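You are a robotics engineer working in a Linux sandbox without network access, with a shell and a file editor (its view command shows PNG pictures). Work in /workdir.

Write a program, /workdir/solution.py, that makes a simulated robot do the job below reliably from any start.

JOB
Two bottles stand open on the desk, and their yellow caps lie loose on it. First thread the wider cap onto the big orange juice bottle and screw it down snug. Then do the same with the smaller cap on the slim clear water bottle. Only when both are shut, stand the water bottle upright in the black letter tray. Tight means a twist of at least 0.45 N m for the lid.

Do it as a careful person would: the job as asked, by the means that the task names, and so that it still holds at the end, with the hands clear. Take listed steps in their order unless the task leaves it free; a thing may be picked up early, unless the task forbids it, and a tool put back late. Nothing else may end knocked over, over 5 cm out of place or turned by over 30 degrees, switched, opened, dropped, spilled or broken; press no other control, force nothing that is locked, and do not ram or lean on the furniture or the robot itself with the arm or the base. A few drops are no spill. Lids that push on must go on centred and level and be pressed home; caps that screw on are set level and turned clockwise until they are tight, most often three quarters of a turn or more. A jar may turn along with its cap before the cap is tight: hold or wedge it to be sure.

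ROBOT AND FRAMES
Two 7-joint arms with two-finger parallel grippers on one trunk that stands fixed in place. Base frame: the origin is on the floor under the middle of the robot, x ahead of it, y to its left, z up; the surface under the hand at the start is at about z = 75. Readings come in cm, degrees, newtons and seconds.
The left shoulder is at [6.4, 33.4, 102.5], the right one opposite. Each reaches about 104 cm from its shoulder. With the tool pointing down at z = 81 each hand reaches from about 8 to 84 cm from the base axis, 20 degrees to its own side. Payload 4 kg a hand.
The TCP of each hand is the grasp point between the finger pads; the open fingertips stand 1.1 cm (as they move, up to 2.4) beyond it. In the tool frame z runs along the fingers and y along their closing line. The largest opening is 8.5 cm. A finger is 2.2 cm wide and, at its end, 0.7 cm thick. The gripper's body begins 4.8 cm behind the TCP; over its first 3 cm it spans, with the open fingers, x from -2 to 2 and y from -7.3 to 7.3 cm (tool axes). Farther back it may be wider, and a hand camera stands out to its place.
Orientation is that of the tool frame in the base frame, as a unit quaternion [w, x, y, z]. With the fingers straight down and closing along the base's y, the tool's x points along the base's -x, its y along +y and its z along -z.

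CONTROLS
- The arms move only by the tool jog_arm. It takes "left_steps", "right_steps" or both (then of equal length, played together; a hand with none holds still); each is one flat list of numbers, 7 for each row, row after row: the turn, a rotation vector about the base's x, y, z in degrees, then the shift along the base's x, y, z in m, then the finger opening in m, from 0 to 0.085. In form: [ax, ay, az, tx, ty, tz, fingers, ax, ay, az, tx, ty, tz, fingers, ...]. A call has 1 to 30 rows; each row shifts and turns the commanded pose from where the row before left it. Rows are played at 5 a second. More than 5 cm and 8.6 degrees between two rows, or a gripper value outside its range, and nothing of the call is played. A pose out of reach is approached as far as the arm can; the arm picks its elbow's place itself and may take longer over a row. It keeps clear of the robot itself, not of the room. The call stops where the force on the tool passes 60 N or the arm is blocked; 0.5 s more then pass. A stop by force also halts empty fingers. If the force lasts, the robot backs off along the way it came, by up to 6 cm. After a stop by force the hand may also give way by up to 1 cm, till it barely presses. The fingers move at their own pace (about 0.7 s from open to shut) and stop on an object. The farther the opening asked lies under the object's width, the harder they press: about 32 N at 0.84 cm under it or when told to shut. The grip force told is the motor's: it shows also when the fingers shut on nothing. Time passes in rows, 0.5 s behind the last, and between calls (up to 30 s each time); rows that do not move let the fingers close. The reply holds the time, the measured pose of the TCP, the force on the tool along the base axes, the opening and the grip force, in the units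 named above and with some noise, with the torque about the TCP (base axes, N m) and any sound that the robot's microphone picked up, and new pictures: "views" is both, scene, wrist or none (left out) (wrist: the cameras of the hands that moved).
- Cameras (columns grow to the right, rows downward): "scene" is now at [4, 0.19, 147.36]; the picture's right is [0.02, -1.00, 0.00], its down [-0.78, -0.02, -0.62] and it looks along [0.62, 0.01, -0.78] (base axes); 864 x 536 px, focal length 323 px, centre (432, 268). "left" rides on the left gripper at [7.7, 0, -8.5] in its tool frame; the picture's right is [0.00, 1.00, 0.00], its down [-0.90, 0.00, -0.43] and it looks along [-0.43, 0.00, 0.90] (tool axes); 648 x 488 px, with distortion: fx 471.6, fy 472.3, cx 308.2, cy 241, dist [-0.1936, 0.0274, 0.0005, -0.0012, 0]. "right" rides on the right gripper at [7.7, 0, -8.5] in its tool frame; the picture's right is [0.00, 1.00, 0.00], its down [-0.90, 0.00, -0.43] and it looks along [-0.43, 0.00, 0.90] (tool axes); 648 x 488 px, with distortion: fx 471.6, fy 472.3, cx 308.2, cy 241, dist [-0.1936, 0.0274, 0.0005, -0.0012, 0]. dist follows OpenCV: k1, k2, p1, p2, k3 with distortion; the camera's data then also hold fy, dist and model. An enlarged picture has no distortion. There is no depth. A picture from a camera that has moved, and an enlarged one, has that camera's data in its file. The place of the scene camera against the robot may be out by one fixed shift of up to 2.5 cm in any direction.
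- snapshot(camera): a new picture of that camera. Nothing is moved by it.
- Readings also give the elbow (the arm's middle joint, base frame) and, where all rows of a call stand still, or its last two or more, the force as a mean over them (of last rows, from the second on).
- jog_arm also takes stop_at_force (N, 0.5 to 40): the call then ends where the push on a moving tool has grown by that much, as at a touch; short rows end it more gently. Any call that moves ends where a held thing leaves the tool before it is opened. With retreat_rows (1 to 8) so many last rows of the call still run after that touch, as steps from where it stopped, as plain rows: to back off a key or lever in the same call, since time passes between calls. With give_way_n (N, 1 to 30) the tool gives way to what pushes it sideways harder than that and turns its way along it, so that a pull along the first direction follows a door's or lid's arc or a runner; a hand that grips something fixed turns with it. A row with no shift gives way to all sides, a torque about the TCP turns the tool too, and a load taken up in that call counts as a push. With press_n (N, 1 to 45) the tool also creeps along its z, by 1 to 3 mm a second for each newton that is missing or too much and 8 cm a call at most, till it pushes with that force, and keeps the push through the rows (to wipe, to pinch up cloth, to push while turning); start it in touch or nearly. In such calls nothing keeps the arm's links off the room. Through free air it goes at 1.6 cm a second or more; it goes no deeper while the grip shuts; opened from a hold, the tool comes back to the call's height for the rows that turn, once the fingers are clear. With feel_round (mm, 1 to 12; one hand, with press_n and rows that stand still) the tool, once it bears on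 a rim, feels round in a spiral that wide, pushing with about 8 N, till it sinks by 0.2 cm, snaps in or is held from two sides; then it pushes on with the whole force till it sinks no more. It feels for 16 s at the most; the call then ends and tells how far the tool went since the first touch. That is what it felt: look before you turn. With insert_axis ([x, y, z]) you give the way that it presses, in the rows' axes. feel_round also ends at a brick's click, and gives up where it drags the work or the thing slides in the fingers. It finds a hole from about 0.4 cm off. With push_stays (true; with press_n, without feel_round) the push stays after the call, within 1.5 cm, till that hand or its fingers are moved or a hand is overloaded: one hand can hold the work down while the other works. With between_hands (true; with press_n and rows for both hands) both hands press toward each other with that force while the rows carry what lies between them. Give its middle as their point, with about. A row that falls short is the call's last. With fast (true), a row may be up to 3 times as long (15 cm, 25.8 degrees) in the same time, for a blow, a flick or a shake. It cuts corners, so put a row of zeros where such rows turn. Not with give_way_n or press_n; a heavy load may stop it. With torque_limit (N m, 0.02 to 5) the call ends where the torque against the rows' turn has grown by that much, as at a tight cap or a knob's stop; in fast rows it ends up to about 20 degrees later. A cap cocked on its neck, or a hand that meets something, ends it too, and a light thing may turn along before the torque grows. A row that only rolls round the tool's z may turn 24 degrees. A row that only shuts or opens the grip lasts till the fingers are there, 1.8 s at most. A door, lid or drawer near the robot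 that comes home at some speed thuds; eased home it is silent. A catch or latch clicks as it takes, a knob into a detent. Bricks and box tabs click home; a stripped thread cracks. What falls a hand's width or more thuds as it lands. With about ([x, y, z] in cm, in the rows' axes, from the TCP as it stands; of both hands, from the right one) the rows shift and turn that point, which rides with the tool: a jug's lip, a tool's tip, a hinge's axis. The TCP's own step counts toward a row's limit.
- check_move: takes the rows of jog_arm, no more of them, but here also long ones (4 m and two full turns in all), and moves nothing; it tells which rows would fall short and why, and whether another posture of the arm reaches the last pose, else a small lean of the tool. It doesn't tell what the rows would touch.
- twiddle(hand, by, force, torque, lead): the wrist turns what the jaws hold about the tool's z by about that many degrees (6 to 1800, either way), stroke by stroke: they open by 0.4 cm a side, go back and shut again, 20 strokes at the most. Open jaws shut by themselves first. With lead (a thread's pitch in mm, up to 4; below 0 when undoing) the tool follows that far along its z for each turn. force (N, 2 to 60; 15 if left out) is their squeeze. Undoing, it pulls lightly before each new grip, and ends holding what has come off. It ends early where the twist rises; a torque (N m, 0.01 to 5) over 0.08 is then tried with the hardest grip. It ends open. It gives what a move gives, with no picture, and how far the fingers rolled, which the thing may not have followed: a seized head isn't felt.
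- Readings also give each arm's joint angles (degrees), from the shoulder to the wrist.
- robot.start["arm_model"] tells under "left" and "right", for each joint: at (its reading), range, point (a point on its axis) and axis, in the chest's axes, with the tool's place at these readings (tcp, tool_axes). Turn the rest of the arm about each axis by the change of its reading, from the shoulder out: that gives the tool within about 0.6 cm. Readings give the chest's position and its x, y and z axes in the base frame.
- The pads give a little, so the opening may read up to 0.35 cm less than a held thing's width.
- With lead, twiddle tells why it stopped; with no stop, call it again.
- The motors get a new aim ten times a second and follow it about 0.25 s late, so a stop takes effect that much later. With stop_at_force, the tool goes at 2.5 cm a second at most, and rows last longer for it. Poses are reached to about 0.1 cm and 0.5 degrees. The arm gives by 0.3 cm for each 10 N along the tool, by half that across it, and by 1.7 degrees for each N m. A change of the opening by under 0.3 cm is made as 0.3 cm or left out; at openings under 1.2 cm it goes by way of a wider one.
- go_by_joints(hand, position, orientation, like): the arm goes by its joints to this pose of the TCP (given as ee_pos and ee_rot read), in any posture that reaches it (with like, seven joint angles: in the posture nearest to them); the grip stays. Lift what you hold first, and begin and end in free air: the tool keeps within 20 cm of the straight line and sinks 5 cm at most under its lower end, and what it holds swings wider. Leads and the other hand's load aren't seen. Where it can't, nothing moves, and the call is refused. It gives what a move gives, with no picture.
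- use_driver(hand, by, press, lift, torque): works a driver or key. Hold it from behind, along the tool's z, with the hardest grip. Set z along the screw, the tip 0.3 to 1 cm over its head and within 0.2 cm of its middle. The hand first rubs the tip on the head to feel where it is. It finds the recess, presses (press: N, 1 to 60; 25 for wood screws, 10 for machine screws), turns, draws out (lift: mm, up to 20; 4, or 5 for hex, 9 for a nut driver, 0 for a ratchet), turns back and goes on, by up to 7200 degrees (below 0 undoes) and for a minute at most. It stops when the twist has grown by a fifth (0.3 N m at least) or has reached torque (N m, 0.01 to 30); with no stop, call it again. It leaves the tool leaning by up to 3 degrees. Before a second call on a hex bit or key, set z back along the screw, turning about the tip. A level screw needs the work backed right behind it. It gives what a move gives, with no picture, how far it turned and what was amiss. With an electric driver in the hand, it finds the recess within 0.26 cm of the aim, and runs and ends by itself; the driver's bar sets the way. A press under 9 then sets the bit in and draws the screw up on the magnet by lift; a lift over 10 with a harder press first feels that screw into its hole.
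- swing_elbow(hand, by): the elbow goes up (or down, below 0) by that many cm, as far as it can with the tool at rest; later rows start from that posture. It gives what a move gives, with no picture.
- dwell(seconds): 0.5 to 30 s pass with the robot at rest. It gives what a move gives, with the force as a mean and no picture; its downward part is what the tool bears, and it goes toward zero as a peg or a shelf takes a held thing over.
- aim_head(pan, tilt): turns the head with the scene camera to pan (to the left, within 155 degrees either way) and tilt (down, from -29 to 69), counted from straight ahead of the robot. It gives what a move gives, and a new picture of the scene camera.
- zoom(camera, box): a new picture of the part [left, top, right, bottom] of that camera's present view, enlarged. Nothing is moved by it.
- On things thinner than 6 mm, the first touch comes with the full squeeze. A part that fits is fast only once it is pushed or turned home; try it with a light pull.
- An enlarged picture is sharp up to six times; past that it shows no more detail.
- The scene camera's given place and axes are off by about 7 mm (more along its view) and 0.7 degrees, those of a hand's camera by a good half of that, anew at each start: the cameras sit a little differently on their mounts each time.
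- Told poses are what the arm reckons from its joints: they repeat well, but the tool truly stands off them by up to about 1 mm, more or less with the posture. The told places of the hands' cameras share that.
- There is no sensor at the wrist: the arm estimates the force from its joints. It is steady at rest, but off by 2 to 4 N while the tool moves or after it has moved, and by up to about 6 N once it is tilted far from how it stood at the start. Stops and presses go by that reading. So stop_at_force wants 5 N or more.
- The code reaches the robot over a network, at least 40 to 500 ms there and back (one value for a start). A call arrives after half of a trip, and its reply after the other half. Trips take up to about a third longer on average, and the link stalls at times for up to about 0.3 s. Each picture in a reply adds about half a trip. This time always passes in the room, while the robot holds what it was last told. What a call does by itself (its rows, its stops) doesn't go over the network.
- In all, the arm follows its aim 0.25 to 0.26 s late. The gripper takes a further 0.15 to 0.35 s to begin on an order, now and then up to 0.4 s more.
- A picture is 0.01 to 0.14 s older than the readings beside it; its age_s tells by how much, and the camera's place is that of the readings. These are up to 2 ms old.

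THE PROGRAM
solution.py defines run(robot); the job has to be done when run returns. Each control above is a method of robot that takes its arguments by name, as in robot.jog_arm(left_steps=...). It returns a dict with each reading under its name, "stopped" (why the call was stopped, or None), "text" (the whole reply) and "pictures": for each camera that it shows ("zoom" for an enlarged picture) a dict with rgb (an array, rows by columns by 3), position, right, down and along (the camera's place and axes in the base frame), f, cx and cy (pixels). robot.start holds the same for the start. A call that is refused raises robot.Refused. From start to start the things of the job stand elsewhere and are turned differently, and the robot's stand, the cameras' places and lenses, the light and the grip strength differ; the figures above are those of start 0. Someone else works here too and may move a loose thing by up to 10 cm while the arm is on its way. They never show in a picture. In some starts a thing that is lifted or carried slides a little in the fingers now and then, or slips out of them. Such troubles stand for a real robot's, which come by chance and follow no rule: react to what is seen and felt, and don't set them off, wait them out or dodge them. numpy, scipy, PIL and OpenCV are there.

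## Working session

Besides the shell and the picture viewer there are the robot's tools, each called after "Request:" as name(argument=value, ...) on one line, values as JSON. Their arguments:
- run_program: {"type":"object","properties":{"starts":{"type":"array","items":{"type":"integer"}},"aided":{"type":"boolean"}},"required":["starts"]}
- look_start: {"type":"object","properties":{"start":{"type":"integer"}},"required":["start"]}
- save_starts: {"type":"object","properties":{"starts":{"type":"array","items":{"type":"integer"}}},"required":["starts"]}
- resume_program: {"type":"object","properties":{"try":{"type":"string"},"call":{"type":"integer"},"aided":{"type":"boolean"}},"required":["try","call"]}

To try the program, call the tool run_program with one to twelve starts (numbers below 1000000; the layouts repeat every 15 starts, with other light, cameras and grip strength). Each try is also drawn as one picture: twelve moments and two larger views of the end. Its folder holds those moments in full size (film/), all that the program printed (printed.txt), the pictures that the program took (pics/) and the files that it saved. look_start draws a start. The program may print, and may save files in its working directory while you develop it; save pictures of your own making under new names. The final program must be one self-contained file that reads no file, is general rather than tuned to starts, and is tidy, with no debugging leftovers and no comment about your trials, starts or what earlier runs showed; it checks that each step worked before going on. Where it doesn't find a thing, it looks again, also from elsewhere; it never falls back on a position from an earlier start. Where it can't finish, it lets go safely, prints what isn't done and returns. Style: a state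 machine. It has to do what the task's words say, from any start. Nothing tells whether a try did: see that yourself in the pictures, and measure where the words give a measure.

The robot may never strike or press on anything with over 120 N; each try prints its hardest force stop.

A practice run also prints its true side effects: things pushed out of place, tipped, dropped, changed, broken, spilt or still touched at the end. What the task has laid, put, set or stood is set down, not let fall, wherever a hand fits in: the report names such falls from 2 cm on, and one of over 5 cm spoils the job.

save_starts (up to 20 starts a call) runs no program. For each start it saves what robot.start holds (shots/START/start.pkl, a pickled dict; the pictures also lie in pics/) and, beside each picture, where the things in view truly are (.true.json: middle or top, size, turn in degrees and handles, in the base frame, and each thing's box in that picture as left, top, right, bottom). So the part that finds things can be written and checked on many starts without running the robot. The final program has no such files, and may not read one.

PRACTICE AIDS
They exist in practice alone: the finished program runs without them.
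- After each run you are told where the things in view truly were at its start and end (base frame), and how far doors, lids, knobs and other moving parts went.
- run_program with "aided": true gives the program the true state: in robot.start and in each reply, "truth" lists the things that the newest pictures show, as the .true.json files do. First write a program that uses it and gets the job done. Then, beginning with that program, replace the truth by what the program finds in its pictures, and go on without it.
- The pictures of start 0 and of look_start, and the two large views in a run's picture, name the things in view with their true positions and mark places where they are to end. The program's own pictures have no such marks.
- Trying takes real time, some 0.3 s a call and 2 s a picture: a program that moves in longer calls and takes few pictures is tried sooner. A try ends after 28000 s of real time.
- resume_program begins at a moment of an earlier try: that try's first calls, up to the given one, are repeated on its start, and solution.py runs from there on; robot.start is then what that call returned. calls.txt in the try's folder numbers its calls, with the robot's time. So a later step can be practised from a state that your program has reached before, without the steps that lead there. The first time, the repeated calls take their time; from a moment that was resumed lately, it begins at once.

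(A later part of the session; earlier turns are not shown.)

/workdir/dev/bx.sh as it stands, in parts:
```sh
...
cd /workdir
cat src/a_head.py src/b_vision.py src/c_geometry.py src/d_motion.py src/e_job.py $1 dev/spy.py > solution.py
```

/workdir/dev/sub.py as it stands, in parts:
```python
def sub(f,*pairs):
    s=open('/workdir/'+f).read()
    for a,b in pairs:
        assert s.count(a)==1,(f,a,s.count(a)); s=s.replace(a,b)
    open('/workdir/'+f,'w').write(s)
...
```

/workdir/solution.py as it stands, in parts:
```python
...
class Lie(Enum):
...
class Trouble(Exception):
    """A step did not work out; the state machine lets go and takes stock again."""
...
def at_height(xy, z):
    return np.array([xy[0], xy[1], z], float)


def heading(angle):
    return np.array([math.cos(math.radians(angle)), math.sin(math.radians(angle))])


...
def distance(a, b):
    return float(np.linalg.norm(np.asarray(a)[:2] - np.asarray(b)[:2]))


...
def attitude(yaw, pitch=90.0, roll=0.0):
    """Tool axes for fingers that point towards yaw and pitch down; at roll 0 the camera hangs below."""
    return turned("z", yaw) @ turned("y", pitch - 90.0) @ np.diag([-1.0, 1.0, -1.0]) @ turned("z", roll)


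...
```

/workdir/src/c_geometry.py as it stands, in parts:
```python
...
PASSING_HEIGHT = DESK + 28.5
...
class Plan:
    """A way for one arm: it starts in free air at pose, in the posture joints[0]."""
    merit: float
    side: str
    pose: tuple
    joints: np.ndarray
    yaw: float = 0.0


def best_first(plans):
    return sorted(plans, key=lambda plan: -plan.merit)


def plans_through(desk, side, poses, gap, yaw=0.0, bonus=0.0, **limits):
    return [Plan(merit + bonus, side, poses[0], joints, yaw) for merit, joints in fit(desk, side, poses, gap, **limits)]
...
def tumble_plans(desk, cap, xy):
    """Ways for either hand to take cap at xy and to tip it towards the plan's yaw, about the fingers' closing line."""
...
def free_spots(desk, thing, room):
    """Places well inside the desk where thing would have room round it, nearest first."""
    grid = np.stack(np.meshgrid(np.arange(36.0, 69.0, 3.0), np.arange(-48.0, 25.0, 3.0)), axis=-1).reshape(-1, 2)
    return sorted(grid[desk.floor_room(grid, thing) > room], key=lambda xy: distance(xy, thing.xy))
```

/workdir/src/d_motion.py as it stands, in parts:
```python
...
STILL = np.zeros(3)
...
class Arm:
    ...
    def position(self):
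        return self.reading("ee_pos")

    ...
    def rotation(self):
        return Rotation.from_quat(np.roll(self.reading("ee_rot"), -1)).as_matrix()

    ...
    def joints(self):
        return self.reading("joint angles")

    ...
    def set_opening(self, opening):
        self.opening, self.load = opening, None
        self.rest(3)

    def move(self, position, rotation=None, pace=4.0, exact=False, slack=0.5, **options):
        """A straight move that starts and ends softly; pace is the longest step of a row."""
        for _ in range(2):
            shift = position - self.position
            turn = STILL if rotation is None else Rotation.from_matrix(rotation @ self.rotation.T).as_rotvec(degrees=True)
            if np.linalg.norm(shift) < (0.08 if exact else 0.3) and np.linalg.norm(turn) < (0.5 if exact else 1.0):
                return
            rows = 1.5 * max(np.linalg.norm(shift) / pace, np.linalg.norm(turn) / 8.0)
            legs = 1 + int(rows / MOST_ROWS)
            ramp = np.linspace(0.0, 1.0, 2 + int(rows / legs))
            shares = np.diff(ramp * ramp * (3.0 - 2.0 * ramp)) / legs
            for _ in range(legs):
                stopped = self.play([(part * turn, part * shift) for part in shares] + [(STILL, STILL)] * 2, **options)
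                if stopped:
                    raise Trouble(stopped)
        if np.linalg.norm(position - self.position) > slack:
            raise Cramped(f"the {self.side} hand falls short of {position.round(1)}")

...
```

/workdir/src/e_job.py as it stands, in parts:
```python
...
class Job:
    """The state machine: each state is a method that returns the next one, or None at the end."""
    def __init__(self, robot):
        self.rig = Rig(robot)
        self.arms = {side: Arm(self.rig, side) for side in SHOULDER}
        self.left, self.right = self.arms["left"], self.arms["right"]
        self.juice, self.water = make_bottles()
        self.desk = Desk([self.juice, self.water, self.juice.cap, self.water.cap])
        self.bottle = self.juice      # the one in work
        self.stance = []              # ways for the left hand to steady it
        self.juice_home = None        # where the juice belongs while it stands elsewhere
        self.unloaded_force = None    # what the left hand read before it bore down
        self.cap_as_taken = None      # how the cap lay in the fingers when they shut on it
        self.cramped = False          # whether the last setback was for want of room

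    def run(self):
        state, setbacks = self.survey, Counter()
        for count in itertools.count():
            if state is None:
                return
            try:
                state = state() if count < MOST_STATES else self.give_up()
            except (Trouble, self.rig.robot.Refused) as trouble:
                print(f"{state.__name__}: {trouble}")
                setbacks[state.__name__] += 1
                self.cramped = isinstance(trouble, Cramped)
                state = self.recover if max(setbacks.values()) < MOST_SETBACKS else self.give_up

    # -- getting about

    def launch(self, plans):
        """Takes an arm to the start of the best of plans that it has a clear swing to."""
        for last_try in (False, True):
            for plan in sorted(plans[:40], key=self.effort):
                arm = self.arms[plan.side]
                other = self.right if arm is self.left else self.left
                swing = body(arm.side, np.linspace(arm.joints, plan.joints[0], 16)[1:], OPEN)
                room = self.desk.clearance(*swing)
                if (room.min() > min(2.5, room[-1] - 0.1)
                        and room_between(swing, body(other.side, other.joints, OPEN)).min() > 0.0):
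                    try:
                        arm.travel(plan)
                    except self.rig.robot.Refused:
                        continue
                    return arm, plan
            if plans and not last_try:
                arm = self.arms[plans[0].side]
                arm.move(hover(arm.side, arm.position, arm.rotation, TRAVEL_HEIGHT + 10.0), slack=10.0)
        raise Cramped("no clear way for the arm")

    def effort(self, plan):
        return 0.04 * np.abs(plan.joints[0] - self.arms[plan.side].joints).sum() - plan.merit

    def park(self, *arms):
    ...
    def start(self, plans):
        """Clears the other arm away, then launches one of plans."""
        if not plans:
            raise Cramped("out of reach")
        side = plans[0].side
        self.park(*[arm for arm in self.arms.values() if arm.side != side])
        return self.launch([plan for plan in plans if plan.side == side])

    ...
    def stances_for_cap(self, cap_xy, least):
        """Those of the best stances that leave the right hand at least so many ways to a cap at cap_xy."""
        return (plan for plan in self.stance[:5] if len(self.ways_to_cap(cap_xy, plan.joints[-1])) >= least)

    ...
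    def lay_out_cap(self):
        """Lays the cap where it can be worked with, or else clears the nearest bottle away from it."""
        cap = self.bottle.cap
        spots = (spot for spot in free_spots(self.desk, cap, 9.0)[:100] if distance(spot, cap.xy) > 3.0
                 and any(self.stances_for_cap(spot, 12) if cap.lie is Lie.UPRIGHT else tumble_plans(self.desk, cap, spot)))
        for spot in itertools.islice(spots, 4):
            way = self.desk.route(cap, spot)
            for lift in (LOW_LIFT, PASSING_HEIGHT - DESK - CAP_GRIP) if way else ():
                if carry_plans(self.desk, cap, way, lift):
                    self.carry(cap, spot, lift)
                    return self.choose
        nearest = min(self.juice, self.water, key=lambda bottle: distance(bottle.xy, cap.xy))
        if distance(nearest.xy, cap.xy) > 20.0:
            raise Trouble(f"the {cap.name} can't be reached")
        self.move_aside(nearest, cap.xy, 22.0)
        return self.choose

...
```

```bash
cd /workdir && python3 - <<'E'
import sys; sys.path.insert(0,'dev')
from sub import sub
sub('src/c_geometry.py',
('''    yaw: float = 0.0


def best_first''','''    yaw: float = 0.0

    def resembles(self, other):
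        return (self.side == other.side and distance(self.pose[0], other.pose[0]) < 5.0
                and np.abs(self.pose[1] - other.pose[1]).max() < 0.15)


def best_first'''))
sub('src/d_motion.py',
('''            turn = STILL if rotation is None else Rotation.from_matrix(rotation @ self.rotation.T).as_rotvec(degrees=True)
''','''            turn = STILL
            if rotation is not None:
                turn = Rotation.from_matrix(rotation @ self.rotation.T).as_rotvec(degrees=True)
'''))
sub('src/e_job.py',
('''        self.cramped = False          # whether the last setback was for want of room
''','''        self.cramped = False          # whether the last setback was for want of room
        self.plan = None              # the way that an arm last set out on in this state
        self.failed_plans = []        # ways that ended in a setback; others are tried first
'''),
('''            try:
                state = state() if count''','''            try:
                self.plan = None
                state = state() if count'''),
('''                self.cramped = isinstance(trouble, Cramped)
''','''                self.cramped = isinstance(trouble, Cramped)
                if self.plan is not None:
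                    self.failed_plans.append(self.plan)
'''),
('''                    return arm, plan
''','''                    self.plan = plan
                    return arm, plan
'''),
('''        return 0.04 * np.abs(plan.joints[0] - self.arms[plan.side].joints).sum() - plan.merit
''','''        swing = np.abs(plan.joints[0] - self.arms[plan.side].joints).sum()
        return 0.04 * swing + 8.0 * sum(map(plan.resembles, self.failed_plans)) - plan.merit
'''),
('''        spots = (spot for spot in free_spots(self.desk, cap, 9.0)[:100] if distance(spot, cap.xy) > 3.0
                 and any(self.stances_for_cap(spot, 12) if cap.lie is Lie.UPRIGHT else tumble_plans(self.desk, cap, spot)))
''','''        ways_at = (partial(self.stances_for_cap, least=12) if cap.lie is Lie.UPRIGHT
                   else partial(tumble_plans, self.desk, cap))
        spots = (spot for spot in free_spots(self.desk, cap, 9.0)[:100]
                 if distance(spot, cap.xy) > 3.0 and any(ways_at(spot)))
'''))
E
cat > dev/x_drop.py <<'E'


_seat = Job.seat_cap
_dropped = set()


def seat_cap(self):
    hand = self.right
    if self.bottle.name in _dropped:
        return _seat(self)
    _dropped.add(self.bottle.name)
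    rng = np.random.default_rng(int(abs(self.rig.robot.start['right_ee_pos'][0] * 100 + hand.position[0] * 1000)))
    hand.way_out.append(partial(hand.roll_to, hand.yaw))
    goal = hand.position + rng.uniform(0.0, 0.5) * (at_height(self.bottle.xy, PASSING_HEIGHT) - hand.position)
    yaw = hand.yaw
    tilt = Rotation.from_rotvec(rng.uniform(3, 14) * at_height(heading(rng.uniform(0, 360)), 0), degrees=True).as_matrix()
    hand.move(goal, tilt @ hand.rotation)
    hand.set_opening(hand.gap + 1.0)
    hand.move(goal, attitude(yaw))
    hand.way_out = []
    raise Trouble("TEST DROP")


Job.seat_cap = seat_cap
E
dev/bx.sh dev/x_drop.py; python3 -c "import ast;ast.parse(open('/workdir/solution.py').read())"; awk 'length>120{print FILENAME": "FNR": "length}' src/*.py
```

```text
(no output)
```

Request:
run_program(starts=[400,401,402,403,404,405,406,407,408,409,410,411], aided=true)

```text
start 400: the program ran to its end; ended at 688 s after 327 calls; force stops 0; side effects: water/cap was dropped, not set down; juice/cap was dropped, not set down; picture: runs/044_start400/film.png
truly, at the start (base frame, cm): orange juice bottle middle [42.8, -6.7, 85.4], turned 164.0 degrees; water bottle middle [30.4, 7.7, 85.6], turned -71.0 degrees; letter tray top [38.2, 39.5, 75.4], turned 55.0 degrees; lid middle [35.0, -5.0, 75.6], turned 90.0 degrees; letter tray middle [38.2, 39.5, 78.2], turned 55.0 degrees
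truly, at the end (base frame, cm): orange juice bottle middle [43.3, -7.1, 85.4], turned 169.0 degrees; water bottle middle [37.4, 42.1, 86.0], turned -74.0 degrees; letter tray top [38.2, 39.5, 75.4], turned 55.0 degrees; lid middle [37.4, 42.1, 96.4], turned -96.0 degrees; letter tray middle [38.2, 39.5, 78.3], turned 55.0 degrees
[0 s] survey
[18 s] choose [42.5 -7.1] [30.7  6.8] [ 36.8 -29.1] [35.1 -5.3]
[18 s] steady
[66 s] fetch_cap
[97 s] seat_cap
seat_cap: TEST DROP
[102 s] recover
[116 s] survey
[141 s] choose [43.2 -7.4] [30.7  7.3] [ 37.9 -18.8] [35.4 -5.3]
[141 s] steady
[175 s] fetch_cap
[206 s] seat_cap
[218 s] screw_down
[247 s] tighten
The wide cap is on the juice bottle, tightened with 0.77 N m.
[266 s] let_go
[287 s] choose [43.3 -7.1] [30.7  7.3] [35.4 -5.3]
[287 s] lay_out_cap
[343 s] choose [43.3 -7.1] [30.7  7.3] [ 36. -21.]
[343 s] steady
[403 s] fetch_cap
[434 s] seat_cap
seat_cap: TEST DROP
[439 s] recover
[454 s] survey
[479 s] choose [43.5 -7.7] [30.8  7.2] [ 29.1 -14.6]
[479 s] steady
[516 s] fetch_cap
[544 s] seat_cap
[558 s] screw_down
[570 s] tighten
The small cap is on the water bottle, tightened with 0.73 N m.
[591 s] let_go
[611 s] choose [43.5 -7.7] [30.7  7.4]
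[611 s] stow
[662 s] survey
[684 s] choose [42.9 -7.3] [38.  42.6]
[684 s] finish
Both bottles are shut, and the water bottle stands in the tray.

start 401: the program ran to its end; ended at 1293 s after 552 calls; force stops 0; side effects: water/cap was dropped, not set down; juice/cap was dropped, not set down; picture: runs/044_start401/film.png
truly, at the start (base frame, cm): orange juice bottle middle [46.0, -35.1, 85.4], turned 122.0 degrees; water bottle middle [47.6, -2.7, 85.6], turned -16.0 degrees; letter tray top [48.4, 38.0, 75.4], turned 87.0 degrees; lid middle [37.0, -34.0, 75.7], turned 90.0 degrees; lid middle [35.0, -10.0, 75.6], turned 90.0 degrees
truly, at the end (base frame, cm): orange juice bottle middle [45.8, -35.8, 85.4], turned 112.0 degrees; water bottle middle [47.4, -2.8, 85.6], turned -17.0 degrees; letter tray top [48.4, 38.0, 75.4], turned 87.0 degrees; lid middle [45.8, -35.8, 95.4], turned 0.0 degrees
truly, parts that move: clamp jaw slides from 0 (shut) to 32 (open) mm: -0 at the start, -0 to -0 on the way, -0 at the end
[0 s] survey
[24 s] choose [ 45.3 -34.9] [46.8 -2.9] [ 36.3 -33.7] [ 34.2 -10.2]
[24 s] lay_out_cap
[90 s] choose [ 45.3 -34.9] [46.8 -2.9] [ 54. -18.] [ 34.2 -10.2]
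[90 s] steady
[150 s] fetch_cap
[184 s] seat_cap
seat_cap: TEST DROP
[190 s] recover
[209 s] survey
[247 s] choose [ 45.3 -35.8] [47.3 -3.3] [ 65.9 -13.1] [ 34.7 -10.6]
[247 s] lay_out_cap
[292 s] choose [ 45.3 -35.8] [47.3 -3.3] [ 63. -15.] [ 34.7 -10.6]
[292 s] turn_cap_over
[342 s] survey
[367 s] choose [ 45.3 -35.8] [47.3 -3.3] [ 63.5 -16.5] [ 34.7 -10.6]
[367 s] turn_cap_over
[415 s] survey
[440 s] choose [ 45.3 -35.8] [47.3 -3.3] [ 63.6 -15.1] [ 34.7 -10.6]
[440 s] steady
[488 s] fetch_cap
[524 s] seat_cap
SLIDE -0.13
[542 s] screw_down
[573 s] tighten
The wide cap is on the juice bottle, tightened with 0.70 N m.
[597 s] let_go
[621 s] choose [ 45.6 -35.8] [47.3 -3.3] [ 34.7 -10.6]
[621 s] steady
[675 s] let_go
[688 s] choose [ 45.6 -35.8] [47.4 -2.8] [ 34.7 -10.6]
[688 s] steady
[743 s] fetch_cap
[777 s] seat_cap
seat_cap: TEST DROP
[782 s] recover
[799 s] survey
[834 s] choose [ 45.  -36.3] [47.3 -3.4] [ 37.9 -20.4]
[834 s] steady
[878 s] fetch_cap
[915 s] seat_cap
SLIDE 0.25
[944 s] screw_down
[951 s] tighten
tighten: the fingers missed the small cap
[965 s] recover
[986 s] survey
survey: the water bottle isn't to be found
[1052 s] recover
[1052 s] survey
survey: the water bottle isn't to be found
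[1106 s] recover
[1106 s] survey
survey: the water bottle isn't to be found
[1175 s] recover
[1175 s] survey
survey: the water bottle isn't to be found
[1230 s] recover
[1230 s] survey
survey: the water bottle isn't to be found
[1287 s] give_up
Not done: the water bottle isn't shut tight; the water bottle doesn't stand in the tray.

start 402: the program ran to its end; ended at 854 s after 405 calls; force stops 0; side effects: juice/cap was dropped, not set down; water/cap was dropped, not set down; picture: runs/044_start402/film.png
truly, at the start (base frame, cm): orange juice bottle middle [50.4, -30.6, 85.4], turned 134.0 degrees; water bottle middle [60.5, -5.6, 85.6], turned -144.0 degrees; letter tray top [59.3, 26.4, 75.4], turned 129.0 degrees; letter tray middle [59.3, 26.4, 78.2], turned 129.0 degrees; lid middle [35.0, -10.0, 75.6], turned 90.0 degrees; lid middle [37.0, -34.0, 75.7], turned 90.0 degrees
truly, at the end (base frame, cm): orange juice bottle middle [50.3, -31.3, 85.4], turned 132.0 degrees; water bottle middle [59.5, 23.5, 86.0], turned -167.0 degrees; letter tray top [59.3, 26.4, 75.4], turned 129.0 degrees; lid middle [50.3, -31.3, 95.4], turned 12.0 degrees
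truly, parts that move: ball head camera plate turns from 0 (shut) to 120 (open) degrees: -0 at the start, -0 to -0 on the way, -0 at the end
[0 s] survey
[25 s] choose [ 49.9 -30.5] [60.  -5.6] [ 36.4 -33.9] [ 34.4 -10.2]
[25 s] steady
[74 s] fetch_cap
[108 s] seat_cap
seat_cap: TEST DROP
[112 s] recover
[127 s] survey
[159 s] choose [ 49.9 -31. ] [60.2 -6.1] [ 39.7 -31.8] [ 34.9 -10.6]
[159 s] lay_out_cap
lay_out_cap: no clear way for the arm
[168 s] recover
[168 s] survey
[183 s] choose [ 49.9 -31. ] [60.2 -6.1] [ 39.7 -31.8] [ 34.9 -10.6]
[183 s] bring_near
[214 s] choose [ 51. -21.] [60.2 -6.1] [ 39.7 -31.8] [ 34.9 -10.6]
[214 s] steady
[255 s] fetch_cap
[290 s] seat_cap
[307 s] screw_down
[336 s] tighten
The wide cap is on the juice bottle, tightened with 0.83 N m.
[356 s] let_go
[377 s] choose [ 51.1 -20.9] [60.2 -6.1] [ 34.9 -10.6]
[377 s] steady
[439 s] fetch_cap
[471 s] seat_cap
seat_cap: TEST DROP
[476 s] recover
[492 s] survey
[520 s] choose [ 50.8 -21.3] [60.2 -6.2] [ 46.9 -11.8]
[520 s] lay_out_cap
[572 s] choose [ 50.8 -21.3] [60.2 -6.2] [45. -6.]
[572 s] steady
[617 s] fetch_cap
[650 s] seat_cap
[661 s] screw_down
[674 s] tighten
The small cap is on the water bottle, tightened with 0.72 N m.
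[724 s] let_go
[745 s] choose [ 50.8 -21.3] [60.4 -5.8]
[745 s] put_back
[785 s] choose [ 49.9 -31. ] [60.4 -5.8]
[785 s] stow
[832 s] survey
[851 s] choose [ 49.8 -31.1] [59.1 23.8]
[851 s] finish
Both bottles are shut, and the water bottle stands in the tray.

start 403: the program ran to its end; ended at 1048 s after 524 calls; force stops 0; side effects: water/cap was dropped, not set down; juice/cap was dropped, not set down; picture: runs/044_start403/film.png
truly, at the start (base frame, cm): orange juice bottle middle [78.2, -6.3, 85.4], turned 135.0 degrees; water bottle middle [67.1, 14.3, 85.6], turned 12.0 degrees; letter tray top [37.3, 27.3, 75.4], turned -7.0 degrees; letter tray middle [37.3, 27.3, 78.2], turned -7.0 degrees; lid middle [37.0, -29.0, 75.7], turned 90.0 degrees; lid middle [35.0, -5.0, 75.6], turned 90.0 degrees
truly, at the end (base frame, cm): orange juice bottle middle [78.4, -6.3, 85.4], turned 132.0 degrees; water bottle middle [38.0, 28.1, 86.0], turned -8.0 degrees; letter tray top [37.3, 27.3, 75.4], turned -7.0 degrees; lid middle [38.0, 28.1, 96.4], turned 64.0 degrees
[0 s] survey
[28 s] choose [78.1 -6.2] [67.  14.4] [ 36.9 -28.8] [34.8 -4.9]
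[28 s] bring_near
[57 s] choose [ 63. -15.] [67.  14.4] [ 36.9 -28.8] [34.8 -4.9]
[57 s] steady
[106 s] fetch_cap
[136 s] seat_cap
seat_cap: TEST DROP
[140 s] recover
[154 s] survey
[186 s] choose [ 63.  -15.3] [66.8 14.2] [ 49.7 -31.1] [34.6 -5.2]
[186 s] turn_cap_over
[228 s] survey
[250 s] choose [ 63.1 -15.3] [66.8 14.2] [ 49.2 -30.6] [34.7 -5.2]
[250 s] turn_cap_over
[290 s] survey
[311 s] choose [ 63.1 -15.3] [66.8 14.2] [ 48.9 -33.4] [34.7 -5.2]
[311 s] steady
[349 s] fetch_cap
[379 s] seat_cap
[395 s] screw_down
[424 s] tighten
The wide cap is on the juice bottle, tightened with 0.73 N m.
[438 s] let_go
[459 s] choose [ 63.3 -15.5] [66.8 14.2] [34.7 -5.2]
[459 s] bring_near
[503 s] choose [ 63.3 -15.5] [54. -3.] [34.7 -5.2]
[503 s] steady
[558 s] fetch_cap
[586 s] seat_cap
seat_cap: TEST DROP
[590 s] recover
[604 s] survey
[631 s] choose [ 62.8 -15.6] [53.5 -3. ] [39.3 -3.5]
[631 s] turn_cap_over
turn_cap_over: stopped in row 6 (right hand): the held thing left the tool; the commanded pose is now the measured one
[658 s] recover
[666 s] survey
[682 s] choose [ 62.8 -15.6] [53.5 -3. ] [39.4 -3.5]
[682 s] turn_cap_over
[724 s] survey
[739 s] choose [ 62.8 -15.6] [53.4 -3. ] [39.7 -4.6]
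[739 s] turn_cap_over
[778 s] survey
[793 s] choose [ 62.8 -15.6] [53.5 -3. ] [38.9 -3.9]
[793 s] steady
[830 s] fetch_cap
[856 s] seat_cap
[867 s] screw_down
[878 s] tighten
The small cap is on the water bottle, tightened with 0.71 N m.
[924 s] let_go
[943 s] choose [ 62.8 -15.6] [53.7 -2.9]
[943 s] put_back
[979 s] choose [78.1 -6.2] [53.7 -2.9]
[979 s] stow
[1023 s] survey
[1043 s] choose [78.1 -6.1] [38.  27.6]
[1043 s] finish
Both bottles are shut, and the water bottle stands in the tray.

start 404: the program ran to its end; ended at 1027 s after 484 calls; force stops 0; side effects: water/cap was dropped, not set down; juice/cap was dropped, not set down; picture: runs/044_start404/film.png
truly, at the start (base frame, cm): orange juice bottle middle [61.2, -29.3, 85.4], turned 130.0 degrees; water bottle middle [60.1, 12.1, 85.6], turned 61.0 degrees; letter tray top [56.0, 34.8, 75.4], turned 100.0 degrees
truly, at the end (base frame, cm): orange juice bottle middle [61.2, -29.6, 85.4], turned 128.0 degrees; water bottle middle [52.8, 34.8, 86.0], turned 47.0 degrees; lid middle [52.8, 34.8, 96.4], turned -98.0 degrees
[0 s] survey
[24 s] choose [ 60.9 -29.6] [60.  11.8] [ 36.8 -29.2] [34.8 -5.4]
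[24 s] steady
[70 s] fetch_cap
[101 s] seat_cap
seat_cap: TEST DROP
[105 s] recover
[119 s] survey
[151 s] choose [ 61.3 -29.8] [60.3 11.7] [ 40.  -28.5] [35.2 -5.3]
[151 s] turn_cap_over
[204 s] survey
[225 s] choose [ 61.  -29.6] [60.  11.8] [ 40.3 -29.1] [34.9 -5.3]
[225 s] turn_cap_over
[265 s] survey
[285 s] choose [ 61.  -29.6] [60.  11.7] [ 39.5 -26.7] [34.9 -5.3]
[285 s] steady
[332 s] fetch_cap
[360 s] seat_cap
[372 s] screw_down
[384 s] tighten
The wide cap is on the juice bottle, tightened with 0.70 N m.
[405 s] let_go
[426 s] choose [ 61.3 -29.7] [60.  11.7] [34.9 -5.3]
[426 s] bring_near
[465 s] choose [ 61.3 -29.7] [54.  3.] [34.9 -5.3]
[465 s] steady
[521 s] fetch_cap
[550 s] seat_cap
seat_cap: TEST DROP
[555 s] recover
[569 s] survey
[596 s] choose [ 61.2 -30. ] [54.2  2.4] [44.5 -4.4]
[596 s] lay_out_cap
[652 s] choose [ 61.2 -30. ] [54.2  2.4] [39. -3.]
[652 s] turn_cap_over
[708 s] survey
[723 s] choose [ 61.2 -30. ] [54.2  2.4] [39.8 -4.4]
[723 s] turn_cap_over
[764 s] survey
[780 s] choose [ 61.2 -30. ] [54.2  2.4] [39.7 -4.1]
[780 s] steady
[816 s] fetch_cap
[845 s] seat_cap
[862 s] screw_down
[873 s] tighten
The small cap is on the water bottle, tightened with 0.67 N m.
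[928 s] let_go
[949 s] choose [ 61.2 -30. ] [54.   2.5]
[949 s] stow
[1000 s] survey
[1022 s] choose [ 60.9 -29.8] [53.1 34.9]
[1022 s] finish
Both bottles are shut, and the water bottle stands in the tray.

start 405: the program ran to its end; ended at 1038 s after 449 calls; force stops 0; side effects: juice/cap was dropped, not set down; water/cap was dropped, not set down; picture: runs/044_start405/film.png
truly, at the start (base frame, cm): orange juice bottle middle [66.1, -33.0, 85.4], turned 60.0 degrees; water bottle middle [48.2, 10.4, 85.6], turned 63.0 degrees; letter tray top [45.2, 36.9, 75.4], turned 176.0 degrees; lid middle [40.0, -10.0, 75.6], turned 90.0 degrees
truly, at the end (base frame, cm): orange juice bottle middle [66.0, -33.1, 85.4], turned 59.0 degrees; water bottle middle [46.2, 36.7, 86.0], turned 63.0 degrees; letter tray top [45.2, 36.9, 75.4], turned 176.0 degrees; lid middle [46.2, 36.7, 96.4], turned 61.0 degrees
[0 s] survey
[30 s] choose [ 65.7 -33.3] [48.1  9.9] [ 41.6 -34.4] [ 39.8 -10.5]
[30 s] steady
[74 s] fetch_cap
[110 s] seat_cap
seat_cap: TEST DROP
[115 s] recover
[131 s] survey
[169 s] choose [ 65.7 -33.3] [48.1  9.8] [ 48.7 -35.9] [ 39.8 -10.5]
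[169 s] turn_cap_over
[216 s] survey
[245 s] choose [ 65.7 -33.4] [48.1  9.9] [ 48.5 -35.5] [ 39.8 -10.5]
[245 s] turn_cap_over
[289 s] survey
[317 s] choose [ 65.7 -33.3] [48.1  9.9] [ 48.3 -36. ] [ 39.8 -10.5]
[317 s] steady
[364 s] fetch_cap
[399 s] seat_cap
[419 s] screw_down
[452 s] tighten
The wide cap is on the juice bottle, tightened with 0.62 N m.
[474 s] let_go
[496 s] choose [ 66.1 -33.4] [48.1  9.9] [ 39.8 -10.5]
[496 s] steady
[555 s] fetch_cap
[589 s] seat_cap
seat_cap: TEST DROP
[594 s] recover
[611 s] survey
[643 s] choose [ 65.5 -33.6] [48.1  9.8] [40.2 -9.9]
[643 s] turn_cap_over
[689 s] survey
[714 s] choose [ 65.5 -33.6] [48.1  9.8] [39.9 -9.4]
[714 s] turn_cap_over
[759 s] survey
[783 s] choose [ 65.5 -33.6] [48.1  9.8] [ 40.9 -11.2]
[783 s] steady
[826 s] fetch_cap
[862 s] seat_cap
[882 s] screw_down
[895 s] tighten
The small cap is on the water bottle, tightened with 0.72 N m.
[930 s] let_go
[952 s] choose [ 65.5 -33.6] [48.2 10.2]
[952 s] stow
[1007 s] survey
[1033 s] choose [ 65.6 -32.8] [46.  36.9]
[1033 s] finish
Both bottles are shut, and the water bottle stands in the tray.

start 406: the program ran to its end; ended at 945 s after 461 calls; force stops 0; side effects: water/cap was dropped, not set down; juice/cap was dropped, not set down; picture: runs/044_start406/film.png
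truly, at the start (base frame, cm): orange juice bottle middle [27.3, -19.9, 85.4], turned 20.0 degrees; water bottle middle [48.9, 6.2, 85.6], turned 19.0 degrees; letter tray top [37.9, 33.9, 75.4], turned 136.0 degrees; lid middle [35.0, -5.0, 75.6], turned 90.0 degrees; lid middle [37.0, -29.0, 75.7], turned 90.0 degrees; letter tray middle [37.9, 33.9, 78.2], turned 136.0 degrees
truly, at the end (base frame, cm): orange juice bottle middle [27.5, -20.3, 85.4], turned 20.0 degrees; water bottle middle [37.2, 34.7, 86.0], turned 3.0 degrees; letter tray top [37.9, 33.9, 75.4], turned 136.0 degrees; lid middle [37.2, 34.7, 96.4], turned -75.0 degrees; lid middle [27.5, -20.3, 95.4], turned -107.0 degrees
truly, parts that move: clamp jaw slides from 0 (shut) to 32 (open) mm: -0 at the start, -0 to -0 on the way, -0 at the end
[0 s] survey
[27 s] choose [ 26.7 -19.8] [48.4  6.3] [ 36.4 -28.4] [34.2 -4.9]
[27 s] steady
[77 s] fetch_cap
[112 s] seat_cap
seat_cap: TEST DROP
[116 s] recover
[131 s] survey
[158 s] choose [ 26.9 -20.3] [48.8  5.7] [ 33.2 -30.6] [34.8 -5.7]
[158 s] lay_out_cap
[203 s] choose [ 26.9 -20.3] [48.8  5.7] [ 39. -36.] [34.8 -5.7]
[203 s] turn_cap_over
[247 s] survey
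[267 s] choose [ 27.1 -20.5] [48.8  5.6] [ 37.7 -35. ] [34.8 -5.7]
[267 s] turn_cap_over
[310 s] survey
[335 s] choose [ 27.1 -20.5] [48.8  5.6] [ 36.6 -37.2] [34.8 -5.7]
[335 s] steady
[372 s] fetch_cap
[406 s] seat_cap
[423 s] screw_down
[437 s] tighten
The wide cap is on the juice bottle, tightened with 0.72 N m.
[462 s] let_go
[481 s] choose [ 27.5 -20.1] [48.8  5.6] [34.8 -5.7]
[481 s] steady
[530 s] fetch_cap
[560 s] seat_cap
seat_cap: TEST DROP
[565 s] recover
[580 s] survey
[606 s] choose [ 27.2 -20.8] [48.8  5.7] [47.6  0.5]
[606 s] lay_out_cap
[650 s] choose [ 27.2 -20.8] [48.8  5.7] [48. -9.]
[650 s] steady
[688 s] fetch_cap
[720 s] seat_cap
SLIDE 0.25
[744 s] screw_down
[750 s] tighten
[779 s] screw_down
[782 s] tighten
[810 s] screw_down
[816 s] tighten
The small cap is on the water bottle, tightened with 0.73 N m.
[846 s] let_go
[866 s] choose [ 27.2 -20.8] [49.1  6.1]
[866 s] stow
[918 s] survey
[940 s] choose [ 26.8 -20.1] [36.8 34.7]
[940 s] finish
Both bottles are shut, and the water bottle stands in the tray.

start 407: the program ran to its end; ended at 1183 s after 510 calls; force stops 0; side effects: juice/cap was dropped, not set down; water/cap was dropped, not set down; picture: runs/044_start407/film.png
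truly, at the start (base frame, cm): orange juice bottle middle [46.5, -17.1, 85.4], turned -67.0 degrees; water bottle middle [67.1, -0.6, 85.6], turned 97.0 degrees; letter tray top [59.9, 24.0, 75.4], turned -115.0 degrees; lid middle [40.0, -5.0, 75.6], turned 90.0 degrees
truly, at the end (base frame, cm): orange juice bottle middle [46.7, -17.3, 85.4], turned -69.0 degrees; water bottle middle [62.1, 23.8, 86.0], turned 82.0 degrees; letter tray top [59.9, 24.0, 75.4], turned -115.0 degrees
[0 s] survey
[24 s] choose [ 47.1 -16.9] [67.6 -0.5] [ 42.6 -28.8] [40.3 -4.5]
[24 s] steady
[78 s] fetch_cap
[111 s] seat_cap
seat_cap: TEST DROP
[116 s] recover
[134 s] survey
[167 s] choose [ 46.5 -16.9] [67.  -0.2] [ 36.  -28.1] [39.5 -4.7]
[167 s] turn_cap_over
[223 s] survey
[243 s] choose [ 47.  -17.2] [67.6 -0.5] [ 37.2 -29.7] [40.4 -4.5]
[243 s] turn_cap_over
[288 s] survey
[308 s] choose [ 47.  -17.3] [67.6 -0.5] [ 36.2 -28.1] [40.4 -4.6]
[308 s] steady
[356 s] fetch_cap
[391 s] seat_cap
[404 s] screw_down
[433 s] tighten
The wide cap is on the juice bottle, tightened with 0.74 N m.
[457 s] let_go
[481 s] choose [ 46.6 -17.5] [67.6 -0.5] [40.4 -4.6]
[481 s] bring_near
[525 s] choose [ 46.6 -17.5] [57. -3.] [40.4 -4.6]
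[525 s] steady
[570 s] let_go
[582 s] choose [ 46.6 -17.5] [56.5 -3.2] [40.4 -4.6]
[582 s] steady
[637 s] fetch_cap
[669 s] seat_cap
seat_cap: TEST DROP
[674 s] recover
[690 s] survey
[716 s] choose [ 47.1 -17.3] [57.  -3.1] [42.5  2.9]
[716 s] turn_cap_over
[779 s] survey
[796 s] choose [ 47.1 -17.3] [57.  -3.1] [42.8  3.2]
[796 s] turn_cap_over
[845 s] survey
[861 s] choose [ 47.1 -17.3] [57.  -3.1] [41.8  2. ]
[861 s] lay_out_cap
[905 s] choose [ 47.1 -17.3] [57.  -3.1] [39.  3.]
[905 s] steady
[959 s] fetch_cap
[994 s] seat_cap
[1011 s] screw_down
[1024 s] tighten
The small cap is on the water bottle, tightened with 0.66 N m.
[1075 s] let_go
[1096 s] choose [ 47.1 -17.3] [56.5 -3.5]
[1096 s] stow
[1152 s] survey
[1177 s] choose [ 47.1 -17.3] [62.2 23.6]
[1177 s] finish
Both bottles are shut, and the water bottle stands in the tray.

start 408: the program ran to its end; ended at 990 s after 453 calls; force stops 0; side effects: water/cap was dropped, not set down; juice/cap was dropped, not set down; picture: runs/044_start408/film.png
truly, at the start (base frame, cm): orange juice bottle middle [59.1, -36.9, 85.4], turned 178.0 degrees; water bottle middle [73.8, 5.0, 85.6], turned -173.0 degrees; letter tray top [43.2, 36.9, 75.4], turned -35.0 degrees; lid middle [42.0, -24.0, 75.7], turned 90.0 degrees; lid middle [40.0, 0.0, 75.6], turned 90.0 degrees
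truly, at the end (base frame, cm): orange juice bottle middle [59.2, -36.9, 85.4], turned -175.0 degrees; water bottle middle [43.1, 41.0, 86.0], turned 175.0 degrees; letter tray top [43.2, 36.9, 75.4], turned -35.0 degrees; lid middle [43.1, 41.0, 96.4], turned 21.0 degrees; lid middle [59.2, -36.9, 95.4], turned 174.0 degrees
[0 s] survey
[24 s] choose [ 59.6 -37. ] [74.6  5.2] [ 42.5 -23.8] [40.4  0.4]
[24 s] steady
[72 s] fetch_cap
[102 s] seat_cap
seat_cap: TEST DROP
[106 s] recover
[123 s] survey
[154 s] choose [ 59.6 -37.1] [74.6  5.2] [ 48.4 -25.5] [40.4  0.5]
[154 s] lay_out_cap
[196 s] choose [ 59.6 -37.1] [74.6  5.2] [ 45. -24.] [40.4  0.5]
[196 s] steady
[249 s] fetch_cap
[281 s] seat_cap
[291 s] screw_down
[304 s] tighten
The wide cap is on the juice bottle, tightened with 0.67 N m.
[325 s] let_go
[346 s] choose [ 59.2 -37.1] [74.6  5.2] [40.4  0.5]
[346 s] bring_near
[387 s] choose [ 59.2 -37.1] [57. -3.] [40.4  0.5]
[387 s] steady
[446 s] fetch_cap
[475 s] seat_cap
seat_cap: TEST DROP
[481 s] recover
[497 s] survey
[524 s] choose [ 59.6 -36.9] [57.3 -2.9] [37.5  5.6]
[524 s] turn_cap_over
[576 s] survey
[592 s] choose [ 59.6 -36.9] [57.4 -2.9] [37.9  5.8]
[592 s] turn_cap_over
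[640 s] survey
[657 s] choose [ 59.6 -36.9] [57.4 -2.9] [36.2  5.3]
[657 s] steady
[698 s] let_go
[710 s] choose [ 59.6 -36.9] [56.8 -3. ] [36.2  5.3]
[710 s] steady
[761 s] fetch_cap
[791 s] seat_cap
[810 s] screw_down
[825 s] tighten
The small cap is on the water bottle, tightened with 0.65 N m.
[886 s] let_go
[906 s] choose [ 59.6 -36.9] [56.9 -3.2]
[906 s] stow
[962 s] survey
[984 s] choose [ 59.6 -36.9] [43.2 40.9]
[984 s] finish
Both bottles are shut, and the water bottle stands in the tray.

start 409: the program ran to its end; ended at 1095 s after 520 calls; force stops 0; side effects: juice/cap was dropped, not set down; water/cap was dropped, not set down; picture: runs/044_start409/film.png
truly, at the start (base frame, cm): orange juice bottle middle [44.8, -41.7, 85.4], turned -157.0 degrees; water bottle middle [35.5, 3.1, 85.6], turned -116.0 degrees; letter tray top [57.8, 19.8, 75.4], turned -177.0 degrees; lid middle [40.0, -5.0, 75.6], turned 90.0 degrees; lid middle [42.0, -29.0, 75.7], turned 90.0 degrees
truly, at the end (base frame, cm): orange juice bottle middle [45.8, -42.2, 85.4], turned -149.0 degrees; water bottle middle [58.2, 21.4, 86.0], turned -118.0 degrees; letter tray top [57.8, 19.8, 75.4], turned -177.0 degrees; lid middle [45.8, -42.2, 95.4], turned -76.0 degrees
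[0 s] survey
[18 s] choose [ 44.8 -41.9] [35.8  2.9] [ 41.9 -29.3] [40.3 -5.2]
[18 s] lay_out_cap
[74 s] choose [ 44.8 -41.9] [35.8  2.9] [ 36. -21.] [40.3 -5.2]
[74 s] steady
[131 s] fetch_cap
[164 s] seat_cap
seat_cap: TEST DROP
[169 s] recover
[183 s] survey
[204 s] choose [ 45.  -42.2] [35.7  2.9] [ 53.1 -17.7] [40.3 -5.1]
[204 s] turn_cap_over
[247 s] survey
[263 s] choose [ 45.  -42.2] [35.7  2.9] [ 53.5 -18.5] [40.3 -5.1]
[263 s] turn_cap_over
[305 s] survey
[320 s] choose [ 45.  -42.2] [35.7  2.9] [ 53.  -18.4] [40.3 -5.2]
[320 s] steady
[368 s] fetch_cap
[398 s] seat_cap
seat_cap: stopped in row 8 (right hand): the held thing left the tool; the commanded pose is now the measured one
[400 s] recover
[416 s] survey
[447 s] choose [ 45.8 -42.1] [35.9  3.2] [ 43.5 -25.7] [40.5 -4.9]
[447 s] lay_out_cap
[501 s] choose [ 45.8 -42.1] [35.9  3.2] [ 36. -24.] [40.5 -4.9]
[501 s] steady
[542 s] fetch_cap
[573 s] seat_cap
[584 s] screw_down
[597 s] tighten
The wide cap is on the juice bottle, tightened with 0.57 N m.
[620 s] let_go
[639 s] choose [ 45.8 -42.3] [35.9  3.2] [40.5 -4.9]
[639 s] lay_out_cap
[686 s] choose [ 45.8 -42.3] [35.9  3.2] [45. -9.]
[686 s] steady
[731 s] fetch_cap
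[759 s] seat_cap
seat_cap: TEST DROP
[763 s] recover
[778 s] survey
[807 s] choose [ 46.  -42.4] [36.   3.2] [41.4 -6.7]
[807 s] steady
[845 s] fetch_cap
[875 s] seat_cap
SLIDE 0.55
[906 s] screw_down
[910 s] tighten
[938 s] screw_down
[947 s] tighten
The small cap is on the water bottle, tightened with 0.65 N m.
[1000 s] let_go
[1019 s] choose [ 46.  -42.4] [36.   2.9]
[1019 s] stow
[1070 s] survey
[1090 s] choose [ 45.6 -42.3] [57.7 21.6]
[1090 s] finish
Both bottles are shut, and the water bottle stands in the tray.

start 410: the program ran to its end; ended at 792 s after 343 calls; force stops 0; side effects: water/cap was dropped, not set down; juice/cap was dropped, not set down; picture: runs/044_start410/film.png
truly, at the start (base frame, cm): orange juice bottle middle [47.5, -18.6, 85.4], turned -78.0 degrees; water bottle middle [68.8, 12.8, 85.6], turned 172.0 degrees; letter tray top [38.0, 30.3, 75.4], turned -131.0 degrees; lid middle [37.0, -29.0, 75.7], turned 90.0 degrees; lid middle [35.0, -5.0, 75.6], turned 90.0 degrees
truly, at the end (base frame, cm): orange juice bottle middle [47.7, -18.6, 85.4], turned -88.0 degrees; water bottle middle [54.2, 3.2, 85.6], turned 172.0 degrees; letter tray top [38.0, 30.3, 75.4], turned -131.0 degrees
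[0 s] survey
[28 s] choose [ 47.6 -18.5] [68.8 12.9] [ 37.  -28.7] [34.9 -4.9]
[28 s] steady
[81 s] fetch_cap
[118 s] seat_cap
seat_cap: TEST DROP
[123 s] recover
[139 s] survey
[166 s] choose [ 47.4 -18.7] [68.7 12.6] [ 39.5 -29.6] [34.8 -5.3]
[166 s] lay_out_cap
[212 s] choose [ 47.4 -18.7] [68.7 12.6] [ 39. -36.] [34.8 -5.3]
[212 s] turn_cap_over
[263 s] survey
[285 s] choose [ 47.6 -18.6] [68.8 12.9] [ 40.  -36.4] [34.9 -4.8]
[285 s] turn_cap_over
[331 s] survey
[353 s] choose [ 47.6 -18.5] [68.8 12.9] [ 39.2 -34.7] [34.9 -4.9]
[353 s] steady
[402 s] fetch_cap
[437 s] seat_cap
[454 s] screw_down
[486 s] tighten
The wide cap is on the juice bottle, tightened with 0.77 N m.
[505 s] let_go
[526 s] choose [ 47.7 -18.8] [68.8 12.9] [34.9 -4.9]
[526 s] bring_near
[567 s] choose [ 47.7 -18.8] [54.  3.] [34.9 -4.9]
[567 s] steady
[623 s] fetch_cap
[655 s] seat_cap
seat_cap: TEST DROP
[660 s] recover
[676 s] survey
[706 s] choose [ 47.5 -18.7] [54.2  3.1] [40.1 -5.6]
[706 s] lay_out_cap
lay_out_cap: the left hand falls short of [ 38.2 -35.8 103.5]
[767 s] recover
recover: the left hand falls short of [ 38.2 -35.7 103.5]
[769 s] recover
recover: the left hand falls short of [ 38.2 -35.7 103.5]
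[771 s] recover
recover: the left hand falls short of [ 38.2 -35.7 103.5]
[773 s] recover
recover: the left hand falls short of [ 38.2 -35.7 103.5]
[774 s] recover
recover: the left hand falls short of [ 38.2 -35.7 103.5]
[776 s] give_up
give_up: the left hand falls short of [ 38.2 -35.7 103.5]
give_up: the left hand falls short of [ 38.2 -35.7 103.5]
Not done: the water bottle isn't shut tight; the water bottle doesn't stand in the tray.

start 411: the program ran to its end; ended at 1346 s after 589 calls; force stops 0; side effects: water/cap was dropped, not set down; juice/cap was dropped, not set down; picture: runs/044_start411/film.png
truly, at the start (base frame, cm): orange juice bottle middle [53.4, -26.3, 85.4], turned -46.0 degrees; water bottle middle [62.6, 6.6, 85.6], turned 127.0 degrees; letter tray top [60.8, 36.4, 75.4], turned -148.0 degrees; lid middle [40.0, 0.0, 75.6], turned 90.0 degrees; lid middle [42.0, -24.0, 75.7], turned 90.0 degrees; letter tray middle [60.8, 36.4, 78.2], turned -148.0 degrees
truly, at the end (base frame, cm): orange juice bottle middle [53.7, -26.7, 85.4], turned -45.0 degrees; water bottle middle [61.1, 35.7, 86.0], turned 71.0 degrees; letter tray top [60.8, 36.4, 75.4], turned -148.0 degrees; lid middle [61.1, 35.7, 96.4], turned 146.0 degrees; lid middle [53.7, -26.7, 95.4], turned 156.0 degrees
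[0 s] survey
[26 s] choose [ 54.  -26.9] [63.6  6.4] [ 42.8 -24.7] [40.9 -0.2]
[26 s] lay_out_cap
lay_out_cap: stopped in row 7 (left hand): the held thing left the tool; the commanded pose is now the measured one
[68 s] recover
[77 s] survey
[100 s] choose [ 54.  -26.9] [63.6  6.4] [ 35.9 -24. ] [40.9 -0.2]
[100 s] steady
[151 s] fetch_cap
[186 s] seat_cap
seat_cap: TEST DROP
[192 s] recover
[209 s] survey
[242 s] choose [ 54.1 -26.2] [62.9  7.2] [ 34.7 -32.6] [40.3  0.6]
[242 s] lay_out_cap
[286 s] choose [ 54.1 -26.2] [62.9  7.2] [ 39. -36.] [40.3  0.6]
[286 s] turn_cap_over
[338 s] survey
[361 s] choose [ 54.1 -27. ] [63.6  6.3] [ 39.4 -35.6] [40.9 -0.2]
[361 s] turn_cap_over
[408 s] survey
[431 s] choose [ 54.1 -27. ] [63.6  6.4] [ 38.8 -37. ] [40.9 -0.2]
[431 s] turn_cap_over
[476 s] survey
[498 s] choose [ 54.1 -27. ] [63.6  6.4] [ 38.8 -34.4] [40.9 -0.2]
[498 s] steady
[549 s] fetch_cap
[582 s] seat_cap
[603 s] screw_down
[616 s] tighten
The wide cap is on the juice bottle, tightened with 0.70 N m.
[638 s] let_go
[662 s] choose [ 53.7 -26.8] [63.6  6.4] [40.9 -0.2]
[662 s] bring_near
[706 s] choose [ 53.7 -26.8] [54.  3.] [40.9 -0.2]
[706 s] steady
[766 s] fetch_cap
[800 s] seat_cap
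seat_cap: TEST DROP
[805 s] recover
[820 s] survey
[842 s] choose [ 54.2 -26.6] [54.   3.4] [43.5  1.8]
[842 s] lay_out_cap
[902 s] choose [ 54.2 -26.6] [54.   3.4] [39.  3.]
[902 s] turn_cap_over
[945 s] survey
[964 s] choose [ 54.2 -26.6] [54.2  3.6] [39.3  2.3]
[964 s] turn_cap_over
[1018 s] survey
[1038 s] choose [ 54.2 -26.5] [54.1  3.6] [39.8  2.4]
[1038 s] steady
[1083 s] fetch_cap
[1116 s] seat_cap
[1135 s] screw_down
[1148 s] tighten
The small cap is on the water bottle, tightened with 0.67 N m.
[1237 s] let_go
[1258 s] choose [ 54.2 -26.5] [53.8  2.8]
[1258 s] stow
[1316 s] survey
[1340 s] choose [ 54.2 -27.1] [61.1 35.6]
[1340 s] finish
Both bottles are shut, and the water bottle stands in the tray.
```

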